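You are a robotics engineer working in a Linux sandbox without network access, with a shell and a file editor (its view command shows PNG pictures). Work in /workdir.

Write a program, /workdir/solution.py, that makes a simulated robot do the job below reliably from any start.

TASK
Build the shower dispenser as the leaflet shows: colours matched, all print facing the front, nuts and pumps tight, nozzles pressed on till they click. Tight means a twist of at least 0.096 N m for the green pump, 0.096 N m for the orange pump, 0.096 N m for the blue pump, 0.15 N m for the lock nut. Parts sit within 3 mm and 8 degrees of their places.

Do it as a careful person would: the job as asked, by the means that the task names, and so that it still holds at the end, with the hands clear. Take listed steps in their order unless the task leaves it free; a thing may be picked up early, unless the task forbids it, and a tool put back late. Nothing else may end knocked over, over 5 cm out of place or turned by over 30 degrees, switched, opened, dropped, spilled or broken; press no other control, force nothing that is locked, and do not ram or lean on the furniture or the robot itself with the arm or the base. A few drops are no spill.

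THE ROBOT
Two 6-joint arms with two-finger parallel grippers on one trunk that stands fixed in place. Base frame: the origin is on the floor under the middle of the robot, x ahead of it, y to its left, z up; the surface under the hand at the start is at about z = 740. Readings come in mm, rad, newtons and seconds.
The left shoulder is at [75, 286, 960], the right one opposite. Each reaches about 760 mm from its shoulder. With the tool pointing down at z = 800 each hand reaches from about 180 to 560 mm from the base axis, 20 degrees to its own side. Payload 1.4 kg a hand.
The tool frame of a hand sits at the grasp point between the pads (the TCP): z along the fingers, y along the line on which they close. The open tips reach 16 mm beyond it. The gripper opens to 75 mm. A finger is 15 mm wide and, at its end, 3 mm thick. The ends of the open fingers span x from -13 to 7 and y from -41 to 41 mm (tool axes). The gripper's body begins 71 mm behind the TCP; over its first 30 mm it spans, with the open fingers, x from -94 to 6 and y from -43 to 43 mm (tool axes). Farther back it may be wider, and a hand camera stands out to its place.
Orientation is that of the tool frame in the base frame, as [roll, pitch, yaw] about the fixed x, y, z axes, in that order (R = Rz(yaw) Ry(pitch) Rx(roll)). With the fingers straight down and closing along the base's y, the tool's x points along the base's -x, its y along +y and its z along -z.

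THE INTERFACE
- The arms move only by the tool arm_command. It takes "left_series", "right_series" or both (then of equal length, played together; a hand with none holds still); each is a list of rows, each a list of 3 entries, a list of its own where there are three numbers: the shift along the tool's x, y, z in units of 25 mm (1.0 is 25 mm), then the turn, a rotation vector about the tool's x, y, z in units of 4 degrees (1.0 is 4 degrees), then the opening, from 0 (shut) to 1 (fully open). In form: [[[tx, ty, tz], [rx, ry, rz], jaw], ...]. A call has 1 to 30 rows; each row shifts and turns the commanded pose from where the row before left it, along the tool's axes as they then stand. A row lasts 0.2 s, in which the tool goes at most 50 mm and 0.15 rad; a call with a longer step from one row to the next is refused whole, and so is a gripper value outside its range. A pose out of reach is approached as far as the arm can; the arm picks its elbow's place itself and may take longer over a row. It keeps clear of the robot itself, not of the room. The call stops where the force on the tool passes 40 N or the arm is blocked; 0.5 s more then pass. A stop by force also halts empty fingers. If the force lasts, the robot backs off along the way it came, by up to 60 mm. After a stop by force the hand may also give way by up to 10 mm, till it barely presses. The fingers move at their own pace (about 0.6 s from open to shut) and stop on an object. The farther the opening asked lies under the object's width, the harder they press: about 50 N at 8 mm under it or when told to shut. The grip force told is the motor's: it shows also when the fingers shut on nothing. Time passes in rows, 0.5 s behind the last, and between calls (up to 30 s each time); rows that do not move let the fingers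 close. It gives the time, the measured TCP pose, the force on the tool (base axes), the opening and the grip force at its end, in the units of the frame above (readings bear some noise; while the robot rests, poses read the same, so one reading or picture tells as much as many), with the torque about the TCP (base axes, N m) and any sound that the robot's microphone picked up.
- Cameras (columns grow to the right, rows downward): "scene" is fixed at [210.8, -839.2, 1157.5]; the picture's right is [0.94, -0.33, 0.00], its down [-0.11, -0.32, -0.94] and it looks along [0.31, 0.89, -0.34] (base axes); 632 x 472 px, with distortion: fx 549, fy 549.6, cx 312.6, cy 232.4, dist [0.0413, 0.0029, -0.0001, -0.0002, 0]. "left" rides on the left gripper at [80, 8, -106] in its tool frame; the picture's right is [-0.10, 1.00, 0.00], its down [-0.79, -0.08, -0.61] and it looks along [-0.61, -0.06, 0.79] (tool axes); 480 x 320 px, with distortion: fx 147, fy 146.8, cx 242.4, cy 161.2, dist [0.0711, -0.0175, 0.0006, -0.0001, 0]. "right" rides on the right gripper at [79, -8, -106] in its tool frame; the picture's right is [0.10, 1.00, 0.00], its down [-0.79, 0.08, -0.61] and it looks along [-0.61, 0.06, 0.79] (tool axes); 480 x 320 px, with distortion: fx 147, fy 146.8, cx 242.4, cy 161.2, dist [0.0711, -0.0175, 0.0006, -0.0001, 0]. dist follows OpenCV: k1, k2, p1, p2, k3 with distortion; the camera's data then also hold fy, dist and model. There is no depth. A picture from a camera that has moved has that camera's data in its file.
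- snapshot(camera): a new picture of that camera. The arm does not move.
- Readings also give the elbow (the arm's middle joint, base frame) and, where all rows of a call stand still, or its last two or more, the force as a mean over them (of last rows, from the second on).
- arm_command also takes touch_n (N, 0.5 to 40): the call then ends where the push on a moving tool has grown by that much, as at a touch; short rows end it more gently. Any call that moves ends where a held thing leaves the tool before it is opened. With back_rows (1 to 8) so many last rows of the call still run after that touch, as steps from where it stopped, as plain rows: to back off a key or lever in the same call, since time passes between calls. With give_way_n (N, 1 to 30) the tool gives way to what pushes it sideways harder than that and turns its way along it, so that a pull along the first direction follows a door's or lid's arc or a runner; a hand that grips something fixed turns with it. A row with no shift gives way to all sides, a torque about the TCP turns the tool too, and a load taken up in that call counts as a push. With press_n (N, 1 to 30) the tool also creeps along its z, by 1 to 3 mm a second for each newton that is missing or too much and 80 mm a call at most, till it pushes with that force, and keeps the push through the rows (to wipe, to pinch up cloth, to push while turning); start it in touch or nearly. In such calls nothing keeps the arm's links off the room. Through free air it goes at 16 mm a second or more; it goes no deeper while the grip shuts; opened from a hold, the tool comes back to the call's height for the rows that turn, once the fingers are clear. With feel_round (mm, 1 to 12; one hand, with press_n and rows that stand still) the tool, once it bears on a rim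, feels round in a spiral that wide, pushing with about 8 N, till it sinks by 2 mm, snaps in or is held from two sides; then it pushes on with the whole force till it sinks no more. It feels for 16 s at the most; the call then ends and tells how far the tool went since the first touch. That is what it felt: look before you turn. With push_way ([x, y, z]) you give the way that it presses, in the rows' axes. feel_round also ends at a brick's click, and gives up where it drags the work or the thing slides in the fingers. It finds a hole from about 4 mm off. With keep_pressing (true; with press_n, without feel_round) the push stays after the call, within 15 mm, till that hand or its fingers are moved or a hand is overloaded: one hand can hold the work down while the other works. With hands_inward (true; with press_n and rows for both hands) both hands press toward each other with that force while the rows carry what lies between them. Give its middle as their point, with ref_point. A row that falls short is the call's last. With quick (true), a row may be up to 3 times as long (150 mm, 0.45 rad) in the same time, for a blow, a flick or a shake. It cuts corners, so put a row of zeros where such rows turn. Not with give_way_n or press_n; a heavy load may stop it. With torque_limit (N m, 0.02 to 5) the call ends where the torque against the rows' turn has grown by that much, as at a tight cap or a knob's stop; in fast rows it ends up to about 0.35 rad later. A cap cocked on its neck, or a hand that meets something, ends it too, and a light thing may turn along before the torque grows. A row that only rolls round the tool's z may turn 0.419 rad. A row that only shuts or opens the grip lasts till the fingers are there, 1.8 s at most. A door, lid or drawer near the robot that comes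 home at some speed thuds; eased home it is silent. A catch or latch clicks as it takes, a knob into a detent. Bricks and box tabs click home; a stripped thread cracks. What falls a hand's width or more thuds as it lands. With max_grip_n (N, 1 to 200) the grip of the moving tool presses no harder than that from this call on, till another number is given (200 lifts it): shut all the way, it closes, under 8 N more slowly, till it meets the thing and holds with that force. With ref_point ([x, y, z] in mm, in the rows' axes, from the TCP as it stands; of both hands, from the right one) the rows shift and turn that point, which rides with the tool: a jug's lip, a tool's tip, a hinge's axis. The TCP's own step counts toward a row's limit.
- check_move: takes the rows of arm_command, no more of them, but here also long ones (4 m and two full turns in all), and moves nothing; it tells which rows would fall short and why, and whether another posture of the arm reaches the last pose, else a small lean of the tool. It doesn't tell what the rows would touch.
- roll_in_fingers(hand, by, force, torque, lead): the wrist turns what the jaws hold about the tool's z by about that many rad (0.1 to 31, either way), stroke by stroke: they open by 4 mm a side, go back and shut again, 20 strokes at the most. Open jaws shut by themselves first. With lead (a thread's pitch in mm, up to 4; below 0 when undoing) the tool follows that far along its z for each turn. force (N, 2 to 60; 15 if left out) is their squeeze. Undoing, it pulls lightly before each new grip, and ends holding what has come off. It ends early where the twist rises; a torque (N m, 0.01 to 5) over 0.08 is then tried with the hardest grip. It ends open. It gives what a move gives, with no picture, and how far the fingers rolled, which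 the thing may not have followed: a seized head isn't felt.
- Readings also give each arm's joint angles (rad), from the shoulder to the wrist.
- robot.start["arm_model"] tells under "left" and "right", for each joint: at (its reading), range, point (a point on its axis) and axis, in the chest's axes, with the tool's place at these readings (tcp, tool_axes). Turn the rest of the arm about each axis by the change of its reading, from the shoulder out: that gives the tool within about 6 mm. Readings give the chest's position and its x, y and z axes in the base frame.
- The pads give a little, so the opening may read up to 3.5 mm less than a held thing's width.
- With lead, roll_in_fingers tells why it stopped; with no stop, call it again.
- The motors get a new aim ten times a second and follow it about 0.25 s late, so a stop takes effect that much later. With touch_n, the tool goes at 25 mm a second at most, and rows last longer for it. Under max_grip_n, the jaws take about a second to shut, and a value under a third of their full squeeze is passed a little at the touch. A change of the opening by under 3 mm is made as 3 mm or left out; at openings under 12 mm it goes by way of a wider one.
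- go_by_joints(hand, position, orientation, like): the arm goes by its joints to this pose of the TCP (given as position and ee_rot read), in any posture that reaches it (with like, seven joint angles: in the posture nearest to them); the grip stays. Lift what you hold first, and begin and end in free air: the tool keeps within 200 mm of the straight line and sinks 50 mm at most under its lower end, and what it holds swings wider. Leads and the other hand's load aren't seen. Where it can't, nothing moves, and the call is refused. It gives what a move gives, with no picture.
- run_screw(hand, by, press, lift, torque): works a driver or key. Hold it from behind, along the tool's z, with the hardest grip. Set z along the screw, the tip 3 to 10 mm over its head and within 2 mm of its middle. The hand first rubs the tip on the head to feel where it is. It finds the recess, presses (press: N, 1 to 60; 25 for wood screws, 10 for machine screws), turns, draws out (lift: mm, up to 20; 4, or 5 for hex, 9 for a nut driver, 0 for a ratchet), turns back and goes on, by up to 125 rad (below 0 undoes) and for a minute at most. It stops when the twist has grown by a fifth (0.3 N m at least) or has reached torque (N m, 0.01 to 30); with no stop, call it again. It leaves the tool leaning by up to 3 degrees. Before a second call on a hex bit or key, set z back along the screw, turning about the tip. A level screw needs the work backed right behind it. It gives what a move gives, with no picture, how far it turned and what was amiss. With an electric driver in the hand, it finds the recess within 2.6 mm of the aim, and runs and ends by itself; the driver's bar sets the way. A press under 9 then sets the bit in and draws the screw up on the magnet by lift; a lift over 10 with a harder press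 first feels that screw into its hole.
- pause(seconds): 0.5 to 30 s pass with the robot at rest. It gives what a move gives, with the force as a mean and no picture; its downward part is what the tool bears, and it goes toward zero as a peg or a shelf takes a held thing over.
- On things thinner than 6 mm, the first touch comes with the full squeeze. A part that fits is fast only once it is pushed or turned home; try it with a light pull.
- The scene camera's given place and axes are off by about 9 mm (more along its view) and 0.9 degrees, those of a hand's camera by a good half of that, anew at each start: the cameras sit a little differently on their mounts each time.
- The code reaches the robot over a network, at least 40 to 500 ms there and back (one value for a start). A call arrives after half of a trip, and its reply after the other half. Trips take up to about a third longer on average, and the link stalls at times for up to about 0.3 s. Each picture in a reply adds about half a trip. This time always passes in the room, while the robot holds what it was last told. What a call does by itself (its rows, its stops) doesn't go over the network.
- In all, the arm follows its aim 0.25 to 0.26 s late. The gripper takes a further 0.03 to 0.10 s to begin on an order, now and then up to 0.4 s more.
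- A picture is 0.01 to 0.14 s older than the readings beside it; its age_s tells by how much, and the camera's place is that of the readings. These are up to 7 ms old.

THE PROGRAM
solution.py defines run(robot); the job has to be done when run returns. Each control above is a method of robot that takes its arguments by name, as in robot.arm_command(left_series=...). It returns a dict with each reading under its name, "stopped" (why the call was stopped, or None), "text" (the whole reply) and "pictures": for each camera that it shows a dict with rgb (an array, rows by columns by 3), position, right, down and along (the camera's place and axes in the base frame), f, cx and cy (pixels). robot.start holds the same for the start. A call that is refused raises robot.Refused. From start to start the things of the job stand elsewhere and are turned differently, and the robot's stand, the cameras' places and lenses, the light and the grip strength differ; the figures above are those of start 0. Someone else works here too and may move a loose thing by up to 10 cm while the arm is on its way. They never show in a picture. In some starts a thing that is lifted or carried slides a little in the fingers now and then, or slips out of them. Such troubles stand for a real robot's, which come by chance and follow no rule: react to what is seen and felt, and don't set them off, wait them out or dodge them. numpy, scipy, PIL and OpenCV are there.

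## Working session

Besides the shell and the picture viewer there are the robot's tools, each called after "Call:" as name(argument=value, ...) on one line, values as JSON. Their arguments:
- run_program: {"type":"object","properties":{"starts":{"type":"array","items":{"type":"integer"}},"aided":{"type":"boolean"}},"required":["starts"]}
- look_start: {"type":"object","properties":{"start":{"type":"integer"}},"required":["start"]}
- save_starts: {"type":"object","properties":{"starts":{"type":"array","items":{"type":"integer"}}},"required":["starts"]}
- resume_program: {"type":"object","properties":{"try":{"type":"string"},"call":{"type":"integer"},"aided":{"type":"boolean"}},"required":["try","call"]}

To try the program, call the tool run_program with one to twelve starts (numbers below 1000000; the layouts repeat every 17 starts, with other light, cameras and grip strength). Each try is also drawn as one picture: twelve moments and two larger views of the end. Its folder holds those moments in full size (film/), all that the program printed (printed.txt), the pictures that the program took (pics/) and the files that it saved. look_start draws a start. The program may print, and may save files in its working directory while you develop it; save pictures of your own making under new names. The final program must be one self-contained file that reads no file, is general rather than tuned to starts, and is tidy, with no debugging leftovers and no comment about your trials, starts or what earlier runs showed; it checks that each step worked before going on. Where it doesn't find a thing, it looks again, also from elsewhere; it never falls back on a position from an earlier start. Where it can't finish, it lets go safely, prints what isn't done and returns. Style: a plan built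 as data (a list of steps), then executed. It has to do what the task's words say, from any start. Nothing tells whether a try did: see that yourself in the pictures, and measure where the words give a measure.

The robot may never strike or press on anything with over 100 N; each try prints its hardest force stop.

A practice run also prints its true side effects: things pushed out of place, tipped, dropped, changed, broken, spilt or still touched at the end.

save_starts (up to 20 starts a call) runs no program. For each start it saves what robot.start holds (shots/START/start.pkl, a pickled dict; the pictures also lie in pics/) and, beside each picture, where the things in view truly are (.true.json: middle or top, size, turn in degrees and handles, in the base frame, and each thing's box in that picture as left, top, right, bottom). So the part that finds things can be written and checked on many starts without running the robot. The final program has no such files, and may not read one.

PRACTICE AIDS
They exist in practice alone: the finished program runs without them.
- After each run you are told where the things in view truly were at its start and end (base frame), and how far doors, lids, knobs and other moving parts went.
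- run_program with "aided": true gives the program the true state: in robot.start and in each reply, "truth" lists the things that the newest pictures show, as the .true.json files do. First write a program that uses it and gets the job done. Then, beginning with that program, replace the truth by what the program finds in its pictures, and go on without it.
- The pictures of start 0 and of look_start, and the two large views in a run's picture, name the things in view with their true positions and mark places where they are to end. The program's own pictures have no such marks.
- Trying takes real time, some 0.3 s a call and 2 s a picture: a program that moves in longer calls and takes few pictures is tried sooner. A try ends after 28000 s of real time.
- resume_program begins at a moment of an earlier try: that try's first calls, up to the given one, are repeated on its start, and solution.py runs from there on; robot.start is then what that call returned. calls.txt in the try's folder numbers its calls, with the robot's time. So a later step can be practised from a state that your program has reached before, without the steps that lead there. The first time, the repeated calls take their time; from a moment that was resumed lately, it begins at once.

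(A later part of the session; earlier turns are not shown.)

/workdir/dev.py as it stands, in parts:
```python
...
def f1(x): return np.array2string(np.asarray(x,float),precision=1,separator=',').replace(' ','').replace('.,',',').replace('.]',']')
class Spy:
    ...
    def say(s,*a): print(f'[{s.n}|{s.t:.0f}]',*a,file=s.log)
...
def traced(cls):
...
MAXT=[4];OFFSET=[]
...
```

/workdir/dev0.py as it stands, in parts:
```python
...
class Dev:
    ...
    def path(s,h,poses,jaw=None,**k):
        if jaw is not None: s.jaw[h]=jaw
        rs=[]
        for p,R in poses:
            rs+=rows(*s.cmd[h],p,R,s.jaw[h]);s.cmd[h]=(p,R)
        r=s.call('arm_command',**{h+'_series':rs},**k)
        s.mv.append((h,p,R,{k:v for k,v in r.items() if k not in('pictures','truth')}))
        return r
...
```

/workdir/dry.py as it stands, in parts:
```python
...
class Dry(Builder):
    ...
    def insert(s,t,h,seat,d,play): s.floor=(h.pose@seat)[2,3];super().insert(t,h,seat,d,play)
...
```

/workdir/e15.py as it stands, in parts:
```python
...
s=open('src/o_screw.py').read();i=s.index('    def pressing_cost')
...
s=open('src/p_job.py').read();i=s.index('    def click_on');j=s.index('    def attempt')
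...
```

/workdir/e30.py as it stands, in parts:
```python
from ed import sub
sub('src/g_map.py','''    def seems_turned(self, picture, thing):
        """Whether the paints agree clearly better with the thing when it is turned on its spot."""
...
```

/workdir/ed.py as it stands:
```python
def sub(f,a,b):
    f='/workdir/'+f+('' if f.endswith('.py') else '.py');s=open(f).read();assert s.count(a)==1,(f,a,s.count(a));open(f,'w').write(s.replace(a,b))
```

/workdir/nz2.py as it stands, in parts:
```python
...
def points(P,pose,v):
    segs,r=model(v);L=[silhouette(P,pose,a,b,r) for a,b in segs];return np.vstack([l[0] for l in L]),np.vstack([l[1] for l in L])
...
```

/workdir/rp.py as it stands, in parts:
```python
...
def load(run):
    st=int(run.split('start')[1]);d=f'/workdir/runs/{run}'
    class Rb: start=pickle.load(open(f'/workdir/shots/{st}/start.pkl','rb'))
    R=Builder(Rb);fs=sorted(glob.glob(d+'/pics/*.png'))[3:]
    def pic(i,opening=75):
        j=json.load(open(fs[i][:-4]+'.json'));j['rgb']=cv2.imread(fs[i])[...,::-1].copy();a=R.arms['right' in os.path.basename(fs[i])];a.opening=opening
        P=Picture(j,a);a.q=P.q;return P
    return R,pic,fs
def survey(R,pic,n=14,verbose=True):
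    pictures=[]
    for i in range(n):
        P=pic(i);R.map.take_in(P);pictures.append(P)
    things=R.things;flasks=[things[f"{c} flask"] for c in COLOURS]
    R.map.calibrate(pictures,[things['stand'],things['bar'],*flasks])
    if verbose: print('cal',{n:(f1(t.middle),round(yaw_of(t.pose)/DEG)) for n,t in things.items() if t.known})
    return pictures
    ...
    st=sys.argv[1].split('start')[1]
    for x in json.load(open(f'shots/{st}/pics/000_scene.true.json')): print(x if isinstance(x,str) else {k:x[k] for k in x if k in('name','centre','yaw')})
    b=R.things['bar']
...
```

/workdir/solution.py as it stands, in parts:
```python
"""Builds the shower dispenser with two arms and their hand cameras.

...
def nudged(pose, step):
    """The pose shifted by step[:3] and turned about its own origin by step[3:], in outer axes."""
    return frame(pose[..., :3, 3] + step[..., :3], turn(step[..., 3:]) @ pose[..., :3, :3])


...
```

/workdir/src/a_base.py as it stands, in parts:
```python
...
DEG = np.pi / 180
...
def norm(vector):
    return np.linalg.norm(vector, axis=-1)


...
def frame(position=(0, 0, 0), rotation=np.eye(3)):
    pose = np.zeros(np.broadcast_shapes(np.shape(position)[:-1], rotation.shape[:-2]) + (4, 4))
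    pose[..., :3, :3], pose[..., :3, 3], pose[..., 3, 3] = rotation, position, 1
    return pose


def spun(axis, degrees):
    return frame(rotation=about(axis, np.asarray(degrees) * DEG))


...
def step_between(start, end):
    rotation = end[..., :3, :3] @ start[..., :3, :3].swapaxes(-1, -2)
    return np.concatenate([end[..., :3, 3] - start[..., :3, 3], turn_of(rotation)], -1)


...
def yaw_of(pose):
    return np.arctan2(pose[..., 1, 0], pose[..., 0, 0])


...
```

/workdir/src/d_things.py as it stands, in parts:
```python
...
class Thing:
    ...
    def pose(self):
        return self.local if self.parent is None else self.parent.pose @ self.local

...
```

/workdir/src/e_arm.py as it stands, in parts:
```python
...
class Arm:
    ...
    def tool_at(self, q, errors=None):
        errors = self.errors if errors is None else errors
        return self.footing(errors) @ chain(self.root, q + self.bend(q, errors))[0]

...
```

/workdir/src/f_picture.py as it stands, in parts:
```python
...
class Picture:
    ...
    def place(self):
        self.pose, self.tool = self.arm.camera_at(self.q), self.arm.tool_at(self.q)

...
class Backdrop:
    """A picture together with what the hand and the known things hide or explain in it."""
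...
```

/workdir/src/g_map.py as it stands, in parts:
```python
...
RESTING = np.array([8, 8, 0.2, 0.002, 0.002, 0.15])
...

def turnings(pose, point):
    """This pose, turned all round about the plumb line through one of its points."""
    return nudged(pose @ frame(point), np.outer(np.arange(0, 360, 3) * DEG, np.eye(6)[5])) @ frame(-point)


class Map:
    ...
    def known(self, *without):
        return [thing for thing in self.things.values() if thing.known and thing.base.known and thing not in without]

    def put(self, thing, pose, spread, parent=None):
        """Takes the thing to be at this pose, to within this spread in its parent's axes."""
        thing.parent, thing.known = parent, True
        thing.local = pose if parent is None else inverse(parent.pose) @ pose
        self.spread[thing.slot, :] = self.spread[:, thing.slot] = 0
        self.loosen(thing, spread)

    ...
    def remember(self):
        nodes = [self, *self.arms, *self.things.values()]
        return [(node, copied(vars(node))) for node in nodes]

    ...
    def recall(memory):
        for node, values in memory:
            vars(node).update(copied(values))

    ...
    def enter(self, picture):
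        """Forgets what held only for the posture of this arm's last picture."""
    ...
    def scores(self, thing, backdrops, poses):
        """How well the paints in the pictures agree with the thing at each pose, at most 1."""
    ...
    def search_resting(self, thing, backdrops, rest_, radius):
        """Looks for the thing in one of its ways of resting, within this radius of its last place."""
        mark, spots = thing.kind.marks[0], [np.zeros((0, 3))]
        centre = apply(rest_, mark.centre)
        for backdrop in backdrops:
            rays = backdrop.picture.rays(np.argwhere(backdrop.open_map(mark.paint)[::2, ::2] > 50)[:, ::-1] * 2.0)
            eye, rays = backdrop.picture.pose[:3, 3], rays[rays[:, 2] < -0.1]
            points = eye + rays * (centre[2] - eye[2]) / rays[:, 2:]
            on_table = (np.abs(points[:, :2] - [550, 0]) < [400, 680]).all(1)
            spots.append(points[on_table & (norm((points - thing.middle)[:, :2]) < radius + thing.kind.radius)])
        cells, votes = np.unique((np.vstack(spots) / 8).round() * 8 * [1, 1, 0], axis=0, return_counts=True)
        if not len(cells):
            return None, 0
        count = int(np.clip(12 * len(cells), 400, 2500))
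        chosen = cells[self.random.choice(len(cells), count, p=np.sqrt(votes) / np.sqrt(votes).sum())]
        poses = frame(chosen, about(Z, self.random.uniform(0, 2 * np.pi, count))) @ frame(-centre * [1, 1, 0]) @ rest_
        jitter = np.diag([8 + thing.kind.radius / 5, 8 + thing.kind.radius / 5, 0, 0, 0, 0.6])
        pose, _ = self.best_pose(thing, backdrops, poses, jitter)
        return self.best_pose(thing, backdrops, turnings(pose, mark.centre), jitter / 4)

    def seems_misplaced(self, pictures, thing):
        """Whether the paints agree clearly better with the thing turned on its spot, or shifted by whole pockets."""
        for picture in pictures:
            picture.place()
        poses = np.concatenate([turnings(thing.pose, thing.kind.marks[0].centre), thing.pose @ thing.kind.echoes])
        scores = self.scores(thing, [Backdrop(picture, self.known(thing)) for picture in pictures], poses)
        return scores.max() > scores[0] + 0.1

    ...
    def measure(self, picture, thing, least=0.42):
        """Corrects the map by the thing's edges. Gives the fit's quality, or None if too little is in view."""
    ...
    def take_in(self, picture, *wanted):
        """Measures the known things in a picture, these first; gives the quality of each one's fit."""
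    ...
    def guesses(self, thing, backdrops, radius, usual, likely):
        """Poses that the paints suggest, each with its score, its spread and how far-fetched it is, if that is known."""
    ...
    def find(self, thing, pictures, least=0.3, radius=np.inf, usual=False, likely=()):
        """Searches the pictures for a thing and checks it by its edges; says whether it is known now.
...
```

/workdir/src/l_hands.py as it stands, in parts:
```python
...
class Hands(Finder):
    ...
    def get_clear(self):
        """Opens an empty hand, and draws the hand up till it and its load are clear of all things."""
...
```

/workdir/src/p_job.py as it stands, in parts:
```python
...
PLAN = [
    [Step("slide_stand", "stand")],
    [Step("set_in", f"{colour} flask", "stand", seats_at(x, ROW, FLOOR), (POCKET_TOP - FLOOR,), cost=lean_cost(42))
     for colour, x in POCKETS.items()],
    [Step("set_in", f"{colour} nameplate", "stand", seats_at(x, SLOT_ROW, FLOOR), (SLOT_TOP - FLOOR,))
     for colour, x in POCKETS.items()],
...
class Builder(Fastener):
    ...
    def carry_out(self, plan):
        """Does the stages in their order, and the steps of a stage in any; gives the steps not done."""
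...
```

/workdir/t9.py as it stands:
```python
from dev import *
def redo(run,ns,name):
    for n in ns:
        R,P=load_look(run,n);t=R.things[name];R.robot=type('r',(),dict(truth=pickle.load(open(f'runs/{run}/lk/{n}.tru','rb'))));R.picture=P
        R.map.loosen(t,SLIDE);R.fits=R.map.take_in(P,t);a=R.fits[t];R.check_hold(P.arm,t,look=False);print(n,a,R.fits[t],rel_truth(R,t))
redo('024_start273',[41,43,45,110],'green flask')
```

```bash
cd /workdir && cat > rp3.py <<'E'
from rp import *
R,pic,fs=load('037_start1115');ps=survey(R,pic);M=R.map;b=R.things['bar'];mem=M.remember()
def show(tag):
    for p in ps: p.place()
    B=[Backdrop(p,M.known()) for p in ps]
    for k in range(3):
        g=M.guesses(b,B,np.inf,True,[])
        print(tag,[(f1(x[0][:3,3]),round(yaw_of(x[0])/DEG),round(x[1],2)) for x in g])
show('no leaflet')
m=M.remember();M.put(b,frame((324,-51,750))@spun(Z,90),RESTING)
fits=[]
for p in sorted(ps,key=lambda p:norm(p.pose[:3,3]-b.middle)): M.enter(p);fits.append(M.measure(p,b,.55))
print(fits,f1(b.middle));M.recall(m)
for n in('leaflet','rack','holder'): print(n,M.find(R.things[n],ps,least=.16,usual=True))
show('leaflet');print(M.find(b,ps,least=.25,usual=True),f1(b.middle))
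# hover picture
for y in (9.5,-51):
    m=M.remember();M.put(b,frame((324,y,750))@spun(Z,90),RESTING/3);P=pic(62,56)
    fit=M.take_in(P,b)[b];B=[Backdrop(P,M.known(b))];print(y,fit,f1(b.middle),M.scores(b,B,b.pose[None]),M.scores(b,B,b.pose@b.kind.echoes),M.seems_misplaced([P],b));M.recall(m)
E
python3 rp3.py
```

```text
cal {'stand': ('[552.8,-15.1,805.4]', -125), 'green flask': ('[478.1,263.3,805]', -113), 'orange flask': ('[521,373.2,805]', -81), 'blue flask': ('[490.3,169.5,805.2]', -179)}
no leaflet [('[695.6,-71.6,750]', -89, np.float64(0.28))]
no leaflet [('[323,11.7,750]', 91, np.float64(0.39))]
no leaflet [('[695.2,-71,750]', 91, np.float64(0.28))]
[np.float64(0.9157004824306657), np.float64(0.9087625084212998), np.float64(0.8869230430168892), np.float64(0.9122715643750263), np.float64(0.9242869378993106), np.float64(0.9165608244718639), None, None, np.float64(0.9172958004533119), np.float64(0.9161121249064997), None, None, np.float64(0.8733957211511412), np.float64(0.89233288123848)] [324.3,-51.8,753]
leaflet True
rack True
holder True
leaflet [('[325,-51.7,750]', -89, np.float64(0.56))]
leaflet [('[324.6,-51.5,750]', -89, np.float64(0.56))]
leaflet [('[323.9,10.3,750]', -89, np.float64(0.39))]
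False [323.8,9.5,753.1]
9.5 0.6659876259646489 [324,11.1,753] [0.48] [0.4  0.62 0.41 0.25] True
-51 0.8475721736342936 [324.4,-50.4,753] [0.62] [0.24 0.4  0.48 0.41] False
```

```bash
cd /workdir && cat > e30b.py <<'E'
from ed import sub
sub('src/g_map.py','''def turnings(pose, point):
    """This pose, turned all round about the plumb line through one of its points."""
    return nudged(pose @ frame(point), np.outer(np.arange(0, 360, 3) * DEG, np.eye(6)[5])) @ frame(-point)
''','''def rivals(kind, pose):
    """This pose, and those that may be taken for it: turned all round on its spot, and shifted to its echoes."""
    centre, turns = kind.marks[0].centre, np.outer(np.arange(0, 360, 3) * DEG, np.eye(6)[5])
    return np.concatenate([nudged(pose @ frame(centre), turns) @ frame(-centre), pose @ kind.echoes])
''')
sub('src/g_map.py','turnings(pose, mark.centre), jitter / 4)','rivals(thing.kind, pose), jitter / 4)')
sub('src/g_map.py','''clearly better with the thing turned on its spot, or shifted by whole pockets."""''','''clearly better with a rival of the thing's pose."""''')
sub('src/g_map.py','''        poses = np.concatenate([turnings(thing.pose, thing.kind.marks[0].centre), thing.pose @ thing.kind.echoes])
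        scores = self.scores(thing, [Backdrop(picture, self.known(thing)) for picture in pictures], poses)
''','''        backdrops = [Backdrop(picture, self.known(thing)) for picture in pictures]
        scores = self.scores(thing, backdrops, rivals(thing.kind, thing.pose))
''')
E
python3 e30b.py; grep -n "turnings\|seems_turned" src/*.py; cat > rp3.py <<'E'
from rp import *
def truth(st): return {x['name'].replace('lock ','').replace('dispenser ',''):x for x in json.load(open(f'shots/{st}/pics/000_scene.true.json'))['things']}
for run in sys.argv[1:]:
    R,pic,fs=load(run);ps=survey(R,pic,verbose=False);M=R.map;T=truth(run[-4:]);out=[]
    for n in('stand','bar'): t=R.things[n];out.append(f"{n} cal {t.known} e{norm((t.middle-T[n]['centre'])[:2]):.0f}")
    for n in('leaflet','rack','holder'): M.find(R.things[n],ps,least=.16,usual=True)
    for n in('bar','bar','bar','bar','stand'):
        m=M.remember();t=R.things[n];ok=M.find(t,ps,least=.25,usual=True);out.append(f"{n[0]}{ok:d} e{norm((t.middle-T[n]['centre'])[:2]):.0f}");rng=M.random;M.recall(m)
    print(run[-4:],' | '.join(out),flush=True)
E
(python3 rp3.py 037_start{1115,1105,1107} > a.txt 2>&1 &  python3 rp3.py 037_start{1118,1119,1120} > b.txt 2>&1; wait); cat a.txt b.txt; head -c 600 old/t9.py; ls runs | grep -c .; head -12 runs/029_start1050/solution.py
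```

```text
1115 stand cal True e5 | bar cal True e3 | b1 e3 | b1 e3 | b0 e3 | b1 e3 | s1 e5
1105 stand cal True e2 | bar cal True e2 | b1 e2 | b1 e2 | b1 e2 | b1 e2 | s1 e3
1107 stand cal True e4 | bar cal True e4 | b1 e4 | b1 e4 | b1 e4 | b1 e4 | s1 e4
1118 stand cal True e3 | bar cal True e2 | b1 e3 | b1 e3 | b1 e3 | b1 e3 | s1 e3
1119 stand cal True e4 | bar cal True e4 | b1 e4 | b1 e4 | b1 e4 | b1 e4 | s1 e4
1120 stand cal True e2 | bar cal True e3 | b1 e3 | b1 e3 | b1 e3 | b1 e3 | s1 e3
from lib import *
from kin0 import Arm
S0=pickle.load(open('shots/0/start.pkl','rb'));data=pickle.load(open('armdata.pkl','rb'))
def grav(p,R,P,Ax):
    # rough link masses
    pts=[(1.3,(P[1]+P[2])/2,1),(1.0,(P[2]+P[3])/2,2),(.45,(P[3]+P[4])/2,3),(.4,P[5]-R[:,2]*20,4),(.7,P[5]+R[:,2]*30,5)]
    return np.array([sum(m*9.81*np.cross(c-P[i],-Z)@Ax[i]/1000 for m,c,k in pts if k>=i) for i in range(6)])
def design(A,q,M,feat):
    p,R,P,Ax=A.fk(q,True);C=frame(p,R)@M;c=C[:3,3];tau=grav(p,R,P,Ax)
    Jj=np.vstack([np.cross(Ax,c-P).T,Ax.T]);cols=[];sig=[];nm=[]
    def add(n,J,s): cols.append(J);sig.133
import sys; sys.path.insert(0,'/workdir')
from dev import *
def run(robot): full(robot,maxt=7)
```

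```bash
cd /workdir && cat > solution.py <<'E'
import sys; sys.path.insert(0,'/workdir')
from dev import *
class D(traced(Builder)):
    hauling=False
    def haul(s,arm,poses):
        s.hauling=True
        try: super().haul(arm,poses)
        finally: s.hauling=False
    def drag_along(s,arm,path,*a):
        try: super().drag_along(arm,path,*a)
        finally:
            if s.hauling:
                m=step_between(arm.tool_at(path[-1]),arm.pose);st=s.things['stand']
                s.robot.say(' chunk',len(path),'yaw',round(yaw_of(st.pose)/DEG),'dev',f1(m[:3]),f1(m[3:]/DEG),'F',f1(arm.wrench[:3]),'open',arm.opening,'astray',s.astray)
    def attempt(s,*a):
        if s.time>215: raise KeyboardInterrupt
        super().attempt(*a)
    def slide_along(s,*a):
        if s.time>215: raise KeyboardInterrupt
        super().slide_along(*a)
def run(robot):
    MAXT[0]=4;R=D(Spy(robot))
    try:
        R.survey();R.carry_out(PLAN[:1]);R.get_clear()
    except KeyboardInterrupt: print('gave up')
    except Exception: traceback.print_exc(file=R.robot.log);print('crash')
    R.robot.say('END')
E
python3 -c "import solution"; tail -30 dry.py; (python3 dry.py "[13]" 1 c | tail -8)
```

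```text
    def slot_in(s,t,h,seat,d): s.floor=(h.pose@seat)[2,3];super().slot_in(t,h,seat,d)
    def is_caught(s,t,h,p): s.t+=9;return True
    def settle(s,arm,pose,*a,**k): s.ease(arm,pose,*a,**k)
    def relax(s,arm): s.t+=1.1
    def grip(s,arm,o,n=200): arm.jaw=o/75;arm.opening=o if o else s.width;s.t+=1.2
    def close_on(s,t,arm,g):
        s.width=g.width;s.floor=TABLE;T=t.pose@g.pose;s.log.append(f"{short(t)}:{arm.name[0].upper()}{round(np.arccos(-T[2,2])/DEG)}")
        arm.opening=min(g.width+16,75);return super().close_on(t,arm,g)
    def set_down(s,t,p): s.log.append('park');s.floor=p[2,3];super().set_down(t,p)
    def slide_along(s,st,pl): s.ghosts+=list(pose_at(pl[::3]));super().slide_along(st,pl);s.log.append(f'>{f1(st.pose[:2,3].round())}{yaw_of(st.pose)/DEG:.0f}')
    def winding(s,a,w): r=super().winding(a,w);s.log.append(f'w{r.arm.name[0].upper()}{r.pitch}/{r.arc:.0f}');s.turned=0;s.width=w;r.arm.opening=w+16;return r
    def stroke(s,axis,th,w,back,arc):
        s.turned+=arc;s.t+=2.4+.2*(back+arc)/22;w.arm.opening=th.width;w.arm.q=w.arm.aim=w.arm.joints_for(grasps_round(axis,th.width,[w.heading-arc],w.pitch)[0]);return s.turned>360*th.turns
    def press(s,a): s.t+=3;s.log.append(f'soft{pressing(a,a.q)[1]:.1f}');s.np=getattr(s,'np',0)+1;return s.np!=1
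    def search(s,t,*a,**k): t.known=True
Map.follow_tip=staticmethod(lambda *a:None)
def dry(st,check=False,edit=None,stages=None):
    R=world(st,Dry);R.log=[];R.ghosts=[];R.check=check;t0=time.time()
    for a in R.arms: a.q=a.aim=a.resting
    R.astray=False
    for t in R.things.values(): t.votes[0]=2
    if edit: edit(R)
    im0=R
    left=R.carry_out(PLAN[:stages]);R.withdraw()
    print(st,f'{R.t:.0f}s {R.looks}pics cpu{time.time()-t0:.0f}',*R.log,'LEFT' if left else '',*[s.part for s in left[:1]],flush=True);return R
if __name__=='__main__':
    sts=eval(sys.argv[1]);stages=int(sys.argv[2]);ims=[]
    for st in sts:
        R=dry(st,len(sys.argv)>3,stages=stages);ims.append(draw(R,R.ghosts))
    mont(ims,4,labels=list(sts))
13 56s 4pics cpu7 stand:L20 >[426,-42]-61 stand:R10 >[440,-42]-90 
```

```bash
cd /workdir && head -4 solution.py && ls runs | tail -3
```

```text
import sys; sys.path.insert(0,'/workdir')
from dev import *
class D(traced(Builder)):
    hauling=False
037_start1118
037_start1119
037_start1120
```

```bash
cd /workdir && sed -i 's/s.time>215/s.time>128/' solution.py
```

```text
(no output)
```

Call:
run_program(starts=[1152,1169,1186,1141,1139,1147,1145,1150])

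```text
start 1152: the program ran to its end; ended at 140 s after 60 calls; force stops 0; side effects: none; picture: runs/040_start1152/film.png
truly, at the start (base frame, mm): dispenser stand middle [469.0, -44.0, 806.0], turned 90.0 degrees; green flask middle [404.0, 150.0, 805.0], turned -48.0 degrees; green nameplate middle [300.0, 105.0, 758.0], turned -90.0 degrees; orange flask middle [232.0, 195.0, 805.0], turned 136.0 degrees; orange nameplate middle [300.0, 255.0, 758.0], turned -90.0 degrees; blue flask middle [335.0, -192.0, 805.0], turned -111.0 degrees; blue nameplate middle [300.0, 180.0, 758.0], turned -90.0 degrees; lock bar middle [225.0, -100.0, 753.0], turned -90.0 degrees; green pump middle [455.0, -425.0, 817.0], turned -90.0 degrees; green nozzle middle [345.0, -365.0, 749.0], turned -62.0 degrees; orange pump middle [455.0, -315.0, 817.0], turned -90.0 degrees; orange nozzle middle [256.0, -459.0, 749.0], turned -94.0 degrees; blue pump middle [455.0, -370.0, 817.0], turned -90.0 degrees; blue nozzle middle [394.0, -259.0, 749.0], turned -57.0 degrees; lock nut middle [292.0, -312.0, 748.0], turned 132.0 degrees; lock nut middle [229.0, -271.0, 748.0], turned -122.0 degrees
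truly, at the end (base frame, mm): dispenser stand middle [443.0, -19.0, 806.0], turned 1.0 degrees; green flask middle [404.0, 150.0, 805.0], turned -48.0 degrees; green nameplate middle [300.0, 105.0, 758.0], turned -90.0 degrees; orange flask middle [232.0, 195.0, 805.0], turned 136.0 degrees; orange nameplate middle [300.0, 255.0, 758.0], turned -90.0 degrees; blue flask middle [335.0, -192.0, 805.0], turned -111.0 degrees; blue nameplate middle [300.0, 180.0, 758.0], turned -90.0 degrees; lock bar middle [225.0, -100.0, 753.0], turned -90.0 degrees; green pump middle [455.0, -425.0, 817.0], turned -90.0 degrees; green nozzle middle [345.0, -365.0, 749.0], turned -62.0 degrees; orange pump middle [455.0, -315.0, 817.0], turned -90.0 degrees; orange nozzle middle [256.0, -459.0, 749.0], turned -94.0 degrees; blue pump middle [455.0, -370.0, 817.0], turned -90.0 degrees; blue nozzle middle [394.0, -259.0, 749.0], turned -57.0 degrees; lock nut middle [292.0, -312.0, 748.0], turned 132.0 degrees; lock nut middle [229.0, -271.0, 748.0], turned -122.0 degrees
stand, attempt 1: the stand slipped out of the fingers
gave up

start 1169: the program ran to its end; ended at 150 s after 63 calls; force stops 0; side effects: none; picture: runs/040_start1169/film.png
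truly, at the start (base frame, mm): dispenser stand middle [469.0, -44.0, 806.0], turned 90.0 degrees; green flask middle [404.0, 150.0, 805.0], turned -48.0 degrees; green nameplate middle [300.0, 105.0, 758.0], turned -90.0 degrees; orange flask middle [232.0, 195.0, 805.0], turned 136.0 degrees; orange nameplate middle [300.0, 255.0, 758.0], turned -90.0 degrees; blue flask middle [335.0, -192.0, 805.0], turned -111.0 degrees; blue nameplate middle [300.0, 180.0, 758.0], turned -90.0 degrees; lock bar middle [225.0, -100.0, 753.0], turned -90.0 degrees; green pump middle [455.0, -425.0, 817.0], turned -90.0 degrees; green nozzle middle [345.0, -365.0, 749.0], turned -62.0 degrees; orange pump middle [455.0, -315.0, 817.0], turned -90.0 degrees; orange nozzle middle [256.0, -459.0, 749.0], turned -94.0 degrees; blue pump middle [455.0, -370.0, 817.0], turned -90.0 degrees; blue nozzle middle [394.0, -259.0, 749.0], turned -57.0 degrees; lock nut middle [292.0, -312.0, 748.0], turned 132.0 degrees; lock nut middle [229.0, -271.0, 748.0], turned -122.0 degrees
truly, at the end (base frame, mm): dispenser stand middle [451.0, -17.0, 806.0], turned -18.0 degrees; green flask middle [404.0, 150.0, 805.0], turned -48.0 degrees; green nameplate middle [300.0, 105.0, 758.0], turned -90.0 degrees; orange flask middle [232.0, 195.0, 805.0], turned 136.0 degrees; orange nameplate middle [300.0, 255.0, 758.0], turned -90.0 degrees; blue flask middle [335.0, -192.0, 805.0], turned -111.0 degrees; blue nameplate middle [300.0, 180.0, 758.0], turned -90.0 degrees; lock bar middle [225.0, -100.0, 753.0], turned -90.0 degrees; green pump middle [455.0, -425.0, 817.0], turned -90.0 degrees; green nozzle middle [345.0, -365.0, 749.0], turned -62.0 degrees; orange pump middle [455.0, -315.0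, 817.0], turned -90.0 degrees; orange nozzle middle [256.0, -459.0, 749.0], turned -94.0 degrees; blue pump middle [455.0, -370.0, 817.0], turned -90.0 degrees; blue nozzle middle [394.0, -259.0, 749.0], turned -57.0 degrees; lock nut middle [292.0, -312.0, 748.0], turned 132.0 degrees; lock nut middle [229.0, -271.0, 748.0], turned -122.0 degrees
stand, attempt 1: the stand slipped out of the fingers
gave up

start 1186: the program ran to its end; ended at 138 s after 50 calls; force stops 0; side effects: none; picture: runs/040_start1186/film.png
truly, at the start (base frame, mm): dispenser stand middle [469.0, -44.0, 806.0], turned 90.0 degrees; green flask middle [404.0, 150.0, 805.0], turned -48.0 degrees; green nameplate middle [300.0, 105.0, 758.0], turned -90.0 degrees; orange flask middle [232.0, 195.0, 805.0], turned 136.0 degrees; orange nameplate middle [300.0, 255.0, 758.0], turned -90.0 degrees; blue flask middle [335.0, -192.0, 805.0], turned -111.0 degrees; blue nameplate middle [300.0, 180.0, 758.0], turned -90.0 degrees; lock bar middle [225.0, -100.0, 753.0], turned -90.0 degrees; green pump middle [455.0, -425.0, 817.0], turned -90.0 degrees; green nozzle middle [345.0, -365.0, 749.0], turned -62.0 degrees; orange pump middle [455.0, -315.0, 817.0], turned -90.0 degrees; orange nozzle middle [256.0, -459.0, 749.0], turned -94.0 degrees; blue pump middle [455.0, -370.0, 817.0], turned -90.0 degrees; blue nozzle middle [394.0, -259.0, 749.0], turned -57.0 degrees; lock nut middle [292.0, -312.0, 748.0], turned 132.0 degrees; lock nut middle [229.0, -271.0, 748.0], turned -122.0 degrees
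truly, at the end (base frame, mm): dispenser stand middle [455.0, -31.0, 806.0], turned -60.0 degrees; green flask middle [404.0, 150.0, 805.0], turned -48.0 degrees; green nameplate middle [300.0, 105.0, 758.0], turned -90.0 degrees; orange flask middle [232.0, 195.0, 805.0], turned 136.0 degrees; orange nameplate middle [300.0, 255.0, 758.0], turned -90.0 degrees; blue flask middle [335.0, -192.0, 805.0], turned -111.0 degrees; blue nameplate middle [300.0, 180.0, 758.0], turned -90.0 degrees; lock bar middle [225.0, -100.0, 753.0], turned -90.0 degrees; green pump middle [455.0, -425.0, 817.0], turned -90.0 degrees; green nozzle middle [345.0, -365.0, 749.0], turned -62.0 degrees; orange pump middle [455.0, -315.0, 817.0], turned -90.0 degrees; orange nozzle middle [256.0, -459.0, 749.0], turned -94.0 degrees; blue pump middle [455.0, -370.0, 817.0], turned -90.0 degrees; blue nozzle middle [394.0, -259.0, 749.0], turned -57.0 degrees; lock nut middle [292.0, -312.0, 748.0], turned 132.0 degrees; leaflet middle [697.0, -137.0, 873.0], turned -96.0 degrees
gave up

start 1141: the program ran to its end; ended at 145 s after 62 calls; force stops 0; side effects: none; picture: runs/040_start1141/film.png
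truly, at the start (base frame, mm): dispenser stand middle [479.0, 7.0, 806.0], turned 77.0 degrees; green flask middle [640.0, 275.0, 805.0], turned 37.0 degrees; green nameplate middle [400.0, 205.0, 758.0], turned -90.0 degrees; orange flask middle [615.0, 142.0, 805.0], turned -66.0 degrees; orange nameplate middle [400.0, 355.0, 758.0], turned -90.0 degrees; blue flask middle [590.0, -113.0, 805.0], turned -97.0 degrees; blue nameplate middle [400.0, 280.0, 758.0], turned -90.0 degrees; lock bar middle [327.0, 3.0, 753.0], turned -91.0 degrees; green pump middle [555.0, -325.0, 817.0], turned -90.0 degrees; green nozzle middle [387.0, -165.0, 749.0], turned 71.0 degrees; orange pump middle [555.0, -215.0, 817.0], turned -90.0 degrees; orange nozzle middle [450.0, -278.0, 749.0], turned -59.0 degrees; blue pump middle [555.0, -270.0, 817.0], turned -90.0 degrees; blue nozzle middle [463.0, -212.0, 749.0], turned -101.0 degrees; lock nut middle [314.0, -186.0, 748.0], turned -124.0 degrees; lock nut middle [391.0, -321.0, 748.0], turned -95.0 degrees
truly, at the end (base frame, mm): dispenser stand middle [522.0, 7.0, 806.0], turned -36.0 degrees; green flask middle [640.0, 275.0, 805.0], turned 37.0 degrees; green nameplate middle [400.0, 205.0, 758.0], turned -90.0 degrees; orange flask middle [615.0, 142.0, 805.0], turned -66.0 degrees; orange nameplate middle [400.0, 355.0, 758.0], turned -90.0 degrees; blue flask middle [378.0, -235.0, 805.0], turned -120.0 degrees; blue nameplate middle [400.0, 280.0, 758.0], turned -90.0 degrees; lock bar middle [327.0, 3.0, 753.0], turned -91.0 degrees; green pump middle [555.0, -325.0, 817.0], turned -90.0 degrees; green nozzle middle [387.0, -165.0, 749.0], turned 71.0 degrees; orange pump middle [555.0, -215.0, 817.0],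 turned -90.0 degrees; orange nozzle middle [450.0, -278.0, 749.0], turned -59.0 degrees; blue pump middle [555.0, -270.0, 817.0], turned -90.0 degrees; blue nozzle middle [463.0, -212.0, 749.0], turned -101.0 degrees; lock nut middle [314.0, -186.0, 748.0], turned -124.0 degrees; lock nut middle [391.0, -321.0, 748.0], turned -95.0 degrees
gave up

start 1139: the program ran to its end; ended at 157 s after 72 calls; force stops 0; side effects: none; picture: runs/040_start1139/film.png
truly, at the start (base frame, mm): dispenser stand middle [494.0, -27.0, 806.0], turned 118.0 degrees; green flask middle [272.0, 368.0, 805.0], turned -168.0 degrees; green nameplate middle [400.0, 155.0, 758.0], turned -90.0 degrees; orange flask middle [558.0, 228.0, 805.0], turned 85.0 degrees; orange nameplate middle [400.0, 305.0, 758.0], turned -90.0 degrees; blue flask middle [300.0, 276.0, 805.0], turned 62.0 degrees; blue nameplate middle [400.0, 230.0, 758.0], turned -90.0 degrees; lock bar middle [325.0, -50.0, 753.0], turned -90.0 degrees; green pump middle [555.0, -375.0, 817.0], turned -90.0 degrees; green nozzle middle [463.0, -318.0, 749.0], turned -90.0 degrees; orange pump middle [555.0, -265.0, 817.0], turned -90.0 degrees; orange nozzle middle [473.0, -382.0, 749.0], turned -128.0 degrees; blue pump middle [555.0, -320.0, 817.0], turned -90.0 degrees; blue nozzle middle [485.0, -191.0, 749.0], turned 54.0 degrees; lock nut middle [354.0, -227.0, 748.0], turned -84.0 degrees; lock nut middle [405.0, -246.0, 748.0], turned -120.0 degrees
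truly, at the end (base frame, mm): dispenser stand middle [520.0, -40.0, 806.0], turned -129.0 degrees; green flask middle [272.0, 368.0, 805.0], turned -168.0 degrees; green nameplate middle [400.0, 155.0, 758.0], turned -90.0 degrees; orange flask middle [558.0, 228.0, 805.0], turned 85.0 degrees; orange nameplate middle [400.0, 305.0, 758.0], turned -90.0 degrees; blue flask middle [300.0, 276.0, 805.0], turned 62.0 degrees; blue nameplate middle [400.0, 230.0, 758.0], turned -90.0 degrees; lock bar middle [325.0, -50.0, 753.0], turned -90.0 degrees; green pump middle [555.0, -375.0, 817.0], turned -90.0 degrees; green nozzle middle [463.0, -318.0, 749.0], turned -90.0 degrees; orange pump middle [555.0, -265.0, 817.0], turned -90.0 degrees; orange nozzle middle [473.0, -382.0, 749.0], turned -128.0 degrees; blue pump middle [555.0, -320.0, 817.0], turned -90.0 degrees; blue nozzle middle [469.0, -247.0, 749.0], turned 90.0 degrees; lock nut middle [354.0, -227.0, 748.0], turned -84.0 degrees; lock nut middle [405.0, -246.0, 748.0], turned -120.0 degrees
gave up

start 1147: the program ran to its end; ended at 135 s after 62 calls; force stops 0; side effects: none; picture: runs/040_start1147/film.png
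truly, at the start (base frame, mm): dispenser stand middle [574.0, 77.0, 806.0], turned 62.0 degrees; green flask middle [750.0, 352.0, 805.0], turned 162.0 degrees; green nameplate middle [450.0, 255.0, 758.0], turned -90.0 degrees; orange flask middle [333.0, 388.0, 805.0], turned -90.0 degrees; orange nameplate middle [450.0, 405.0, 758.0], turned -90.0 degrees; blue flask middle [594.0, 324.0, 805.0], turned 173.0 degrees; blue nameplate middle [450.0, 330.0, 758.0], turned -90.0 degrees; lock bar middle [375.0, 50.0, 753.0], turned -90.0 degrees; green pump middle [605.0, -275.0, 817.0], turned -90.0 degrees; green nozzle middle [450.0, -206.0, 749.0], turned -20.0 degrees; orange pump middle [605.0, -165.0, 817.0], turned -90.0 degrees; orange nozzle middle [511.0, -282.0, 749.0], turned -94.0 degrees; blue pump middle [605.0, -220.0, 817.0], turned -90.0 degrees; blue nozzle middle [438.0, -102.0, 749.0], turned -86.0 degrees; lock nut middle [447.0, -42.0, 748.0], turned -59.0 degrees; lock nut middle [338.0, -185.0, 748.0], turned -2.0 degrees
truly, at the end (base frame, mm): dispenser stand middle [568.0, 103.0, 806.0], turned -27.0 degrees; green flask middle [750.0, 352.0, 805.0], turned 162.0 degrees; green nameplate middle [450.0, 255.0, 758.0], turned -90.0 degrees; orange flask middle [333.0, 388.0, 805.0], turned -90.0 degrees; orange nameplate middle [450.0, 405.0, 758.0], turned -90.0 degrees; blue flask middle [594.0, 324.0, 805.0], turned 173.0 degrees; blue nameplate middle [450.0, 330.0, 758.0], turned -90.0 degrees; lock bar middle [375.0, 50.0, 753.0], turned -90.0 degrees; green pump middle [605.0, -275.0, 817.0], turned -90.0 degrees; green nozzle middle [450.0, -206.0, 749.0], turned -20.0 degrees; orange pump middle [605.0, -165.0, 817.0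], turned -90.0 degrees; orange nozzle middle [511.0, -282.0, 749.0], turned -94.0 degrees; blue pump middle [605.0, -220.0, 817.0], turned -90.0 degrees; blue nozzle middle [438.0, -102.0, 749.0], turned -86.0 degrees; lock nut middle [335.0, -118.0, 748.0], turned -122.0 degrees; lock nut middle [338.0, -185.0, 748.0], turned -2.0 degrees
gave up

start 1145: the program ran to its end; ended at 138 s after 61 calls; force stops 0; side effects: none; picture: runs/040_start1145/film.png
truly, at the start (base frame, mm): dispenser stand middle [546.0, -35.0, 806.0], turned 114.0 degrees; green flask middle [659.0, 268.0, 805.0], turned 167.0 degrees; green nameplate middle [400.0, 155.0, 758.0], turned -90.0 degrees; orange flask middle [570.0, 260.0, 805.0], turned -120.0 degrees; orange nameplate middle [400.0, 305.0, 758.0], turned -90.0 degrees; blue flask middle [479.0, 219.0, 805.0], turned 95.0 degrees; blue nameplate middle [400.0, 230.0, 758.0], turned -90.0 degrees; lock bar middle [328.0, -49.0, 753.0], turned -89.0 degrees; green pump middle [555.0, -375.0, 817.0], turned -90.0 degrees; green nozzle middle [437.0, -213.0, 749.0], turned -80.0 degrees; orange pump middle [555.0, -265.0, 817.0], turned -90.0 degrees; orange nozzle middle [478.0, -304.0, 749.0], turned -75.0 degrees; blue pump middle [555.0, -320.0, 817.0], turned -90.0 degrees; blue nozzle middle [460.0, -260.0, 749.0], turned -90.0 degrees; lock nut middle [399.0, -167.0, 748.0], turned -10.0 degrees; lock nut middle [351.0, -251.0, 748.0], turned -78.0 degrees
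truly, at the end (base frame, mm): dispenser stand middle [501.0, -32.0, 806.0], turned -94.0 degrees; green flask middle [659.0, 268.0, 805.0], turned 167.0 degrees; green nameplate middle [400.0, 155.0, 758.0], turned -90.0 degrees; orange flask middle [570.0, 260.0, 805.0], turned -120.0 degrees; orange nameplate middle [400.0, 305.0, 758.0], turned -90.0 degrees; blue flask middle [479.0, 219.0, 805.0], turned 95.0 degrees; blue nameplate middle [400.0, 230.0, 758.0], turned -90.0 degrees; lock bar middle [328.0, -49.0, 753.0], turned -89.0 degrees; green pump middle [555.0, -375.0, 817.0], turned -90.0 degrees; green nozzle middle [437.0, -213.0, 749.0], turned -80.0 degrees; orange pump middle [555.0, -265.0, 817.0], turned -90.0 degrees; orange nozzle middle [478.0, -304.0, 749.0], turned -75.0 degrees; blue pump middle [555.0, -320.0, 817.0], turned -90.0 degrees; blue nozzle middle [460.0, -260.0, 749.0], turned -90.0 degrees; leaflet middle [768.0, -129.0, 873.0], turned -92.0 degrees
gave up

start 1150: the program ran to its end; ended at 145 s after 63 calls; force stops 0; side effects: none; picture: runs/040_start1150/film.png
truly, at the start (base frame, mm): dispenser stand middle [439.0, -151.0, 806.0], turned 165.0 degrees; green flask middle [458.0, 4.0, 805.0], turned 28.0 degrees; green nameplate middle [300.0, 105.0, 758.0], turned -90.0 degrees; orange flask middle [559.0, 324.0, 805.0], turned -73.0 degrees; orange nameplate middle [300.0, 255.0, 758.0], turned -90.0 degrees; blue flask middle [419.0, 123.0, 805.0], turned 85.0 degrees; blue nameplate middle [300.0, 180.0, 758.0], turned -90.0 degrees; lock bar middle [225.0, -100.0, 753.0], turned -90.0 degrees; green pump middle [455.0, -425.0, 817.0], turned -90.0 degrees; green nozzle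 middle [370.0, -369.0, 749.0], turned -88.0 degrees; orange pump middle [455.0, -315.0, 817.0], turned -90.0 degrees; orange nozzle middle [365.0, -465.0, 749.0], turned -106.0 degrees; blue pump middle [455.0, -370.0, 817.0], turned -90.0 degrees; blue nozzle middle [322.0, -291.0, 749.0], turned -162.0 degrees; lock nut middle [255.0, -278.0, 748.0], turned -64.0 degrees; lock nut middle [300.0, -363.0, 748.0], turned -110.0 degrees
truly, at the end (base frame, mm): dispenser stand middle [421.0, -86.0, 806.0], turned -93.0 degrees; green flask middle [383.0, 193.0, 805.0], turned 60.0 degrees; green nameplate middle [300.0, 105.0, 758.0], turned -90.0 degrees; orange flask middle [559.0, 324.0, 805.0], turned -73.0 degrees; orange nameplate middle [300.0, 255.0, 758.0], turned -90.0 degrees; blue flask middle [419.0, 123.0, 805.0], turned 85.0 degrees; blue nameplate middle [300.0, 180.0, 758.0], turned -90.0 degrees; lock bar middle [225.0, -100.0, 753.0], turned -90.0 degrees; green pump middle [455.0, -425.0, 817.0], turned -90.0 degrees; green nozzle middle [370.0, -369.0, 749.0], turned -88.0 degrees; orange pump middle [455.0, -315.0, 817.0], turned -90.0 degrees; orange nozzle middle [365.0, -465.0, 749.0], turned -106.0 degrees; blue pump middle [455.0, -370.0, 817.0], turned -90.0 degrees; blue nozzle middle [322.0, -291.0, 749.0], turned -162.0 degrees; lock nut middle [255.0, -278.0, 748.0], turned -64.0 degrees; lock nut middle [300.0, -363.0, 748.0], turned -110.0 degrees
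```

```bash
cd /workdir; for f in runs/038*/log.txt; do echo "== $f"; grep -E "\] slide |  hold | slid est|TROUBLE|chunk|END|Error|unknown" $f | cut -c1-135; done
```

```text
== runs/038*/log.txtgrep: runs/038*/log.txt: No such file or directory
```

```bash
cd /workdir; for f in runs/040*/log.txt; do echo "== $f"; grep -E "\] slide |  hold | slid est|TROUBLE|chunk|END|Error|unknown \['" $f | cut -c1-135; done
```

```text
== runs/040_start1139/log.txt
[47|104] slide [492.6,-27,118.2] -> [440,-56,270]
[47|104]  hold right 29 of 45 to [510,-28] -128
[54|122]  chunk 6 yaw 131 dev [-5,0.8,2.8] [-0.3,1.1,-2.6] F [2.9,3.2,-5.1] open 14.8 astray False
[55|124]  chunk 6 yaw 158 dev [-4.2,-9.7,2.6] [-2.2,1.3,-2.5] F [1.2,-0.5,-7.6] open 14.6 astray False
[56|126]  chunk 6 yaw -176 dev [1,-15.9,2.7] [-2.7,0.3,-3.8] F [-3,-4,-2.4] open 15.0 astray False
[57|127]  chunk 5 yaw -153 dev [9.5,-15.3,2.8] [-2.1,-1.3,-2.5] F [-4.5,-6.4,-2.9] open 14.6 astray False
[58|129]  chunk 5 yaw -129 dev [9,-8.9,3] [-1.3,-1.8,-1.2] F [-3.8,-4.4,-1.5] open 14.6 astray False
[72|156]  slid est [518.9,-40.3] -130 true
[72|156] END
== runs/040_start1141/log.txt
[46|109] slide [477.1,2.2,77.2] -> [440,0,-90]
[46|109]  hold left 30 of 48 to [510,-14] -38
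[54|133]  chunk 6 yaw 68 dev [-5.7,2.4,3.6] [0.4,1.2,2.8] F [4.8,-6.9,-5.8] open 14.9 astray False
[55|135]  chunk 6 yaw 42 dev [-3.4,-0.3,3.4] [-0.3,1.2,3.7] F [-1.1,-0.2,-4.9] open 16.2 astray False
[56|137]  chunk 6 yaw 15 dev [-3.9,16.2,3.8] [2.9,1.6,3.8] F [0.1,1.3,-5.3] open 14.9 astray False
[57|138]  chunk 6 yaw -12 dev [5.7,20.8,4.5] [3.2,-0.1,3.3] F [-1.6,5.1,-5.1] open 14.9 astray False
[58|140]  chunk 5 yaw -37 dev [8.6,10.7,5.7] [1.5,-1.2,1.6] F [1.6,1,-8.6] open 14.5 astray False
[62|144]  slid est [520.3,0.3] -36 true
[62|144] END
== runs/040_start1145/log.txt
[33|55] slide [544.2,-35.7,113.6] -> [482,-28,270]
[33|55]  hold right 29 of 43 to [510,-28] -137
[40|98]  chunk 6 yaw 122 dev [10.1,-0.9,2.8] [1.1,-1.5,-2.4] F [4.4,1.8,-7.7] open 14.5 astray False
[41|100]  chunk 6 yaw 148 dev [1.2,-2.9,2.7] [0,0.4,-3.4] F [1.5,2.1,-4.7] open 16.1 astray False
[42|102]  chunk 6 yaw 175 dev [-1.6,-17.2,3.9] [-2.7,1.1,-3.9] F [1.4,-1.5,-6.3] open 15.6 astray False
[43|104]  chunk 5 yaw -163 dev [3.4,-21.2,4.6] [-3.2,0.4,-3.9] F [-9.3,-8.4,-6.8] open 15.9 astray False
[44|106]  chunk 5 yaw -140 dev [8.9,-18.4,6.7] [-2.6,-1,-3.1] F [3.1,-0.3,-4.9] open 15.6 astray False
[48|110]  slid est [520.7,-48.7] -142 true
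[48|110] slide [520.7,-48.7,-142.5] -> [482,-28,-90]
[48|110]  hold right 18 of 18 to [482,-28] -90
[55|130]  chunk 6 yaw -123 dev [6.7,-4.9,1.3] [-0.5,-1.2,-0.4] F [-8.8,-6.2,-8.3] open 14.5 astray False
[56|132]  chunk 6 yaw -97 dev [15.8,-3.5,2.8] [-0.2,-3.3,-0.7] F [5.2,0.1,-9.8] open 14.5 astray False
[57|134]  chunk 5 yaw -94 dev [14.7,-6.5,3.3] [0,-2.5,-4] F [9.7,-0.8,-7.3] open 14.5 astray False
[61|137]  slid est [499.4,-33.6] -94 true
[61|137] END
== runs/040_start1147/log.txt
[47|106] slide [572.7,72.9,62] -> [482,56,-90]
[47|106]  hold left 24 of 44 to [552,70] -30
[55|126]  chunk 6 yaw 47 dev [2.7,2,3.2] [-0.1,-0.5,1] F [9.3,-3,-8.9] open 14.5 astray False
[56|128]  chunk 6 yaw 22 dev [-3.2,17.3,2.5] [3,1.2,2.3] F [-0.1,2.1,-8.6] open 14.5 astray False
[57|130]  chunk 6 yaw -4 dev [3.8,27.6,3.1] [3.9,-0.3,3.4] F [-2.1,4.9,-7.5] open 14.6 astray False
[58|132]  chunk 5 yaw -27 dev [10.3,24.7,2.9] [3.6,-1.6,2.1] F [-8.5,7.1,-7.1] open 14.6 astray False
[62|135]  slid est [565.6,98.3] -28 true
[62|135] END
== runs/040_start1150/log.txt
[47|114] slide [436.2,-152.5,165.1] -> [412,-84,270]
[47|114]  hold left 32 of 32 to [412,-84] -90
[55|134]  chunk 7 yaw 171 dev [-0.9,-8.2,2.1] [-2,0.2,-0.8] F [3.7,-3.1,-6.4] open 14.6 astray False
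[56|136]  chunk 6 yaw -162 dev [-1,-11.7,1.9] [-2.3,-0.6,-1.3] F [0.8,-2.1,-6.8] open 14.6 astray False
[57|137]  chunk 6 yaw -132 dev [5.6,-8.1,4.9] [-2.6,-1.1,0.9] F [-0.4,-0.2,-9.4] open 14.6 astray False
[58|139]  chunk 6 yaw -104 dev [11.3,-3.3,5.4] [-1.8,-2.1,1.3] F [1.6,0,-10] open 14.6 astray False
[59|141]  chunk 6 yaw -92 dev [5.4,-3.5,3.3] [-0.3,-2.1,-1.8] F [6.4,-6.4,-8.3] open 14.6 astray False
[63|145]  slid est [416.8,-85.5] -92 true
[63|145] END
== runs/040_start1152/log.txt
[33|51] slide [467.5,-43.6,90] -> [440,-42,-90]
[33|51]  hold left 38 of 45 to [440,-42] -61
[40|99]  chunk 7 yaw 76 dev [2.1,-1.4,3.2] [-0.4,-0.4,1.4] F [2.9,-4.2,-7.2] open 14.6 astray False
[41|101]  chunk 6 yaw 50 dev [-0,-2.6,4.2] [-0.6,0.2,2.9] F [3.4,-5,-6.2] open 17.4 astray False
[42|103]  chunk 6 yaw 24 dev [-1.5,-1.8,5.2] [-0.4,1,3.2] F [2.7,-3.6,-4.3] open 19.6 astray False
[43|105]  chunk 6 yaw -3 dev [-5.5,7.4,6.9] [1.4,1.7,3.4] F [-4.8,5.1,-2.6] open 20.2 astray False
[44|107]  chunk 6 yaw -36 dev [14.8,-17.7,31.4] [-4.5,-4,-2.3] F [0.2,-0.3,-0.6] open 0.0 astray True
[44|107] TROUBLE stand the stand slipped out of the fingers ['attempt', 'slide_stand', 'slide_along', 'slide_along', 'slide_along', 'ha
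[60|139] END
== runs/040_start1169/log.txt
[33|56] slide [467,-44.2,89.8] -> [440,-42,-90]
[33|56]  hold left 37 of 44 to [440,-42] -61
[42|108]  chunk 6 yaw 76 dev [0.3,0.4,3.7] [0.1,-0,1.3] F [2.1,-6.1,-7.3] open 14.4 astray False
[43|110]  chunk 6 yaw 51 dev [0.5,-2.1,3.6] [-0.9,0.6,3.6] F [1.3,-5.1,-4.9] open 17.6 astray False
[44|112]  chunk 6 yaw 24 dev [-1.4,-2.6,5.1] [-0.9,1.1,3.7] F [1.5,-4.4,-2.7] open 19.5 astray False
[45|114]  chunk 6 yaw -3 dev [-3.9,9.1,6.9] [1.4,1.7,3.9] F [-4.4,4,-2.2] open 19.5 astray False
[46|116]  chunk 6 yaw -29 dev [-3.3,12.4,9.6] [2.3,1.6,4.5] F [-4.5,4.6,-1.9] open 21.1 astray False
[47|118]  chunk 6 yaw -56 dev [11.3,-14.5,32.6] [-4.2,-3.5,4.4] F [0.8,0.2,0.5] open 0.0 astray True
[47|118] TROUBLE stand the stand slipped out of the fingers ['attempt', 'slide_stand', 'slide_along', 'slide_along', 'slide_along', 'ha
[63|150] END
== runs/040_start1186/log.txt
[33|67] slide [467.5,-43.3,89.9] -> [440,-42,-90]
[33|67]  hold left 38 of 45 to [440,-42] -61
[41|122]  chunk 7 yaw 76 dev [0.3,-1.5,3.4] [0,-0,1.2] F [1.7,-3.5,-7.2] open 14.6 astray False
[42|124]  chunk 6 yaw 51 dev [-2,-1.6,3.5] [-0.7,0.6,3.2] F [0.3,-3.3,-4.7] open 16.5 astray False
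[43|126]  chunk 6 yaw 24 dev [-2.4,1.6,2.9] [-0,1,3.4] F [-0.6,-1.2,-6.2] open 16.9 astray False
[44|128]  chunk 6 yaw -3 dev [2.9,17.9,2.7] [3,0.1,3.7] F [-7.5,9.3,-5.5] open 15.2 astray False
[45|130]  chunk 6 yaw -30 dev [15.5,20.4,4] [3,-2.5,3.2] F [-4.3,7.9,-2.9] open 14.6 astray False
[46|133]  chunk 6 yaw -59 dev [13,8.6,4.6] [1.1,-2.4,1.3] F [-6.8,7.3,-6.6] open 14.6 astray False
[50|137]  slid est [454.2,-30.9] -60 true
[50|137] END
```

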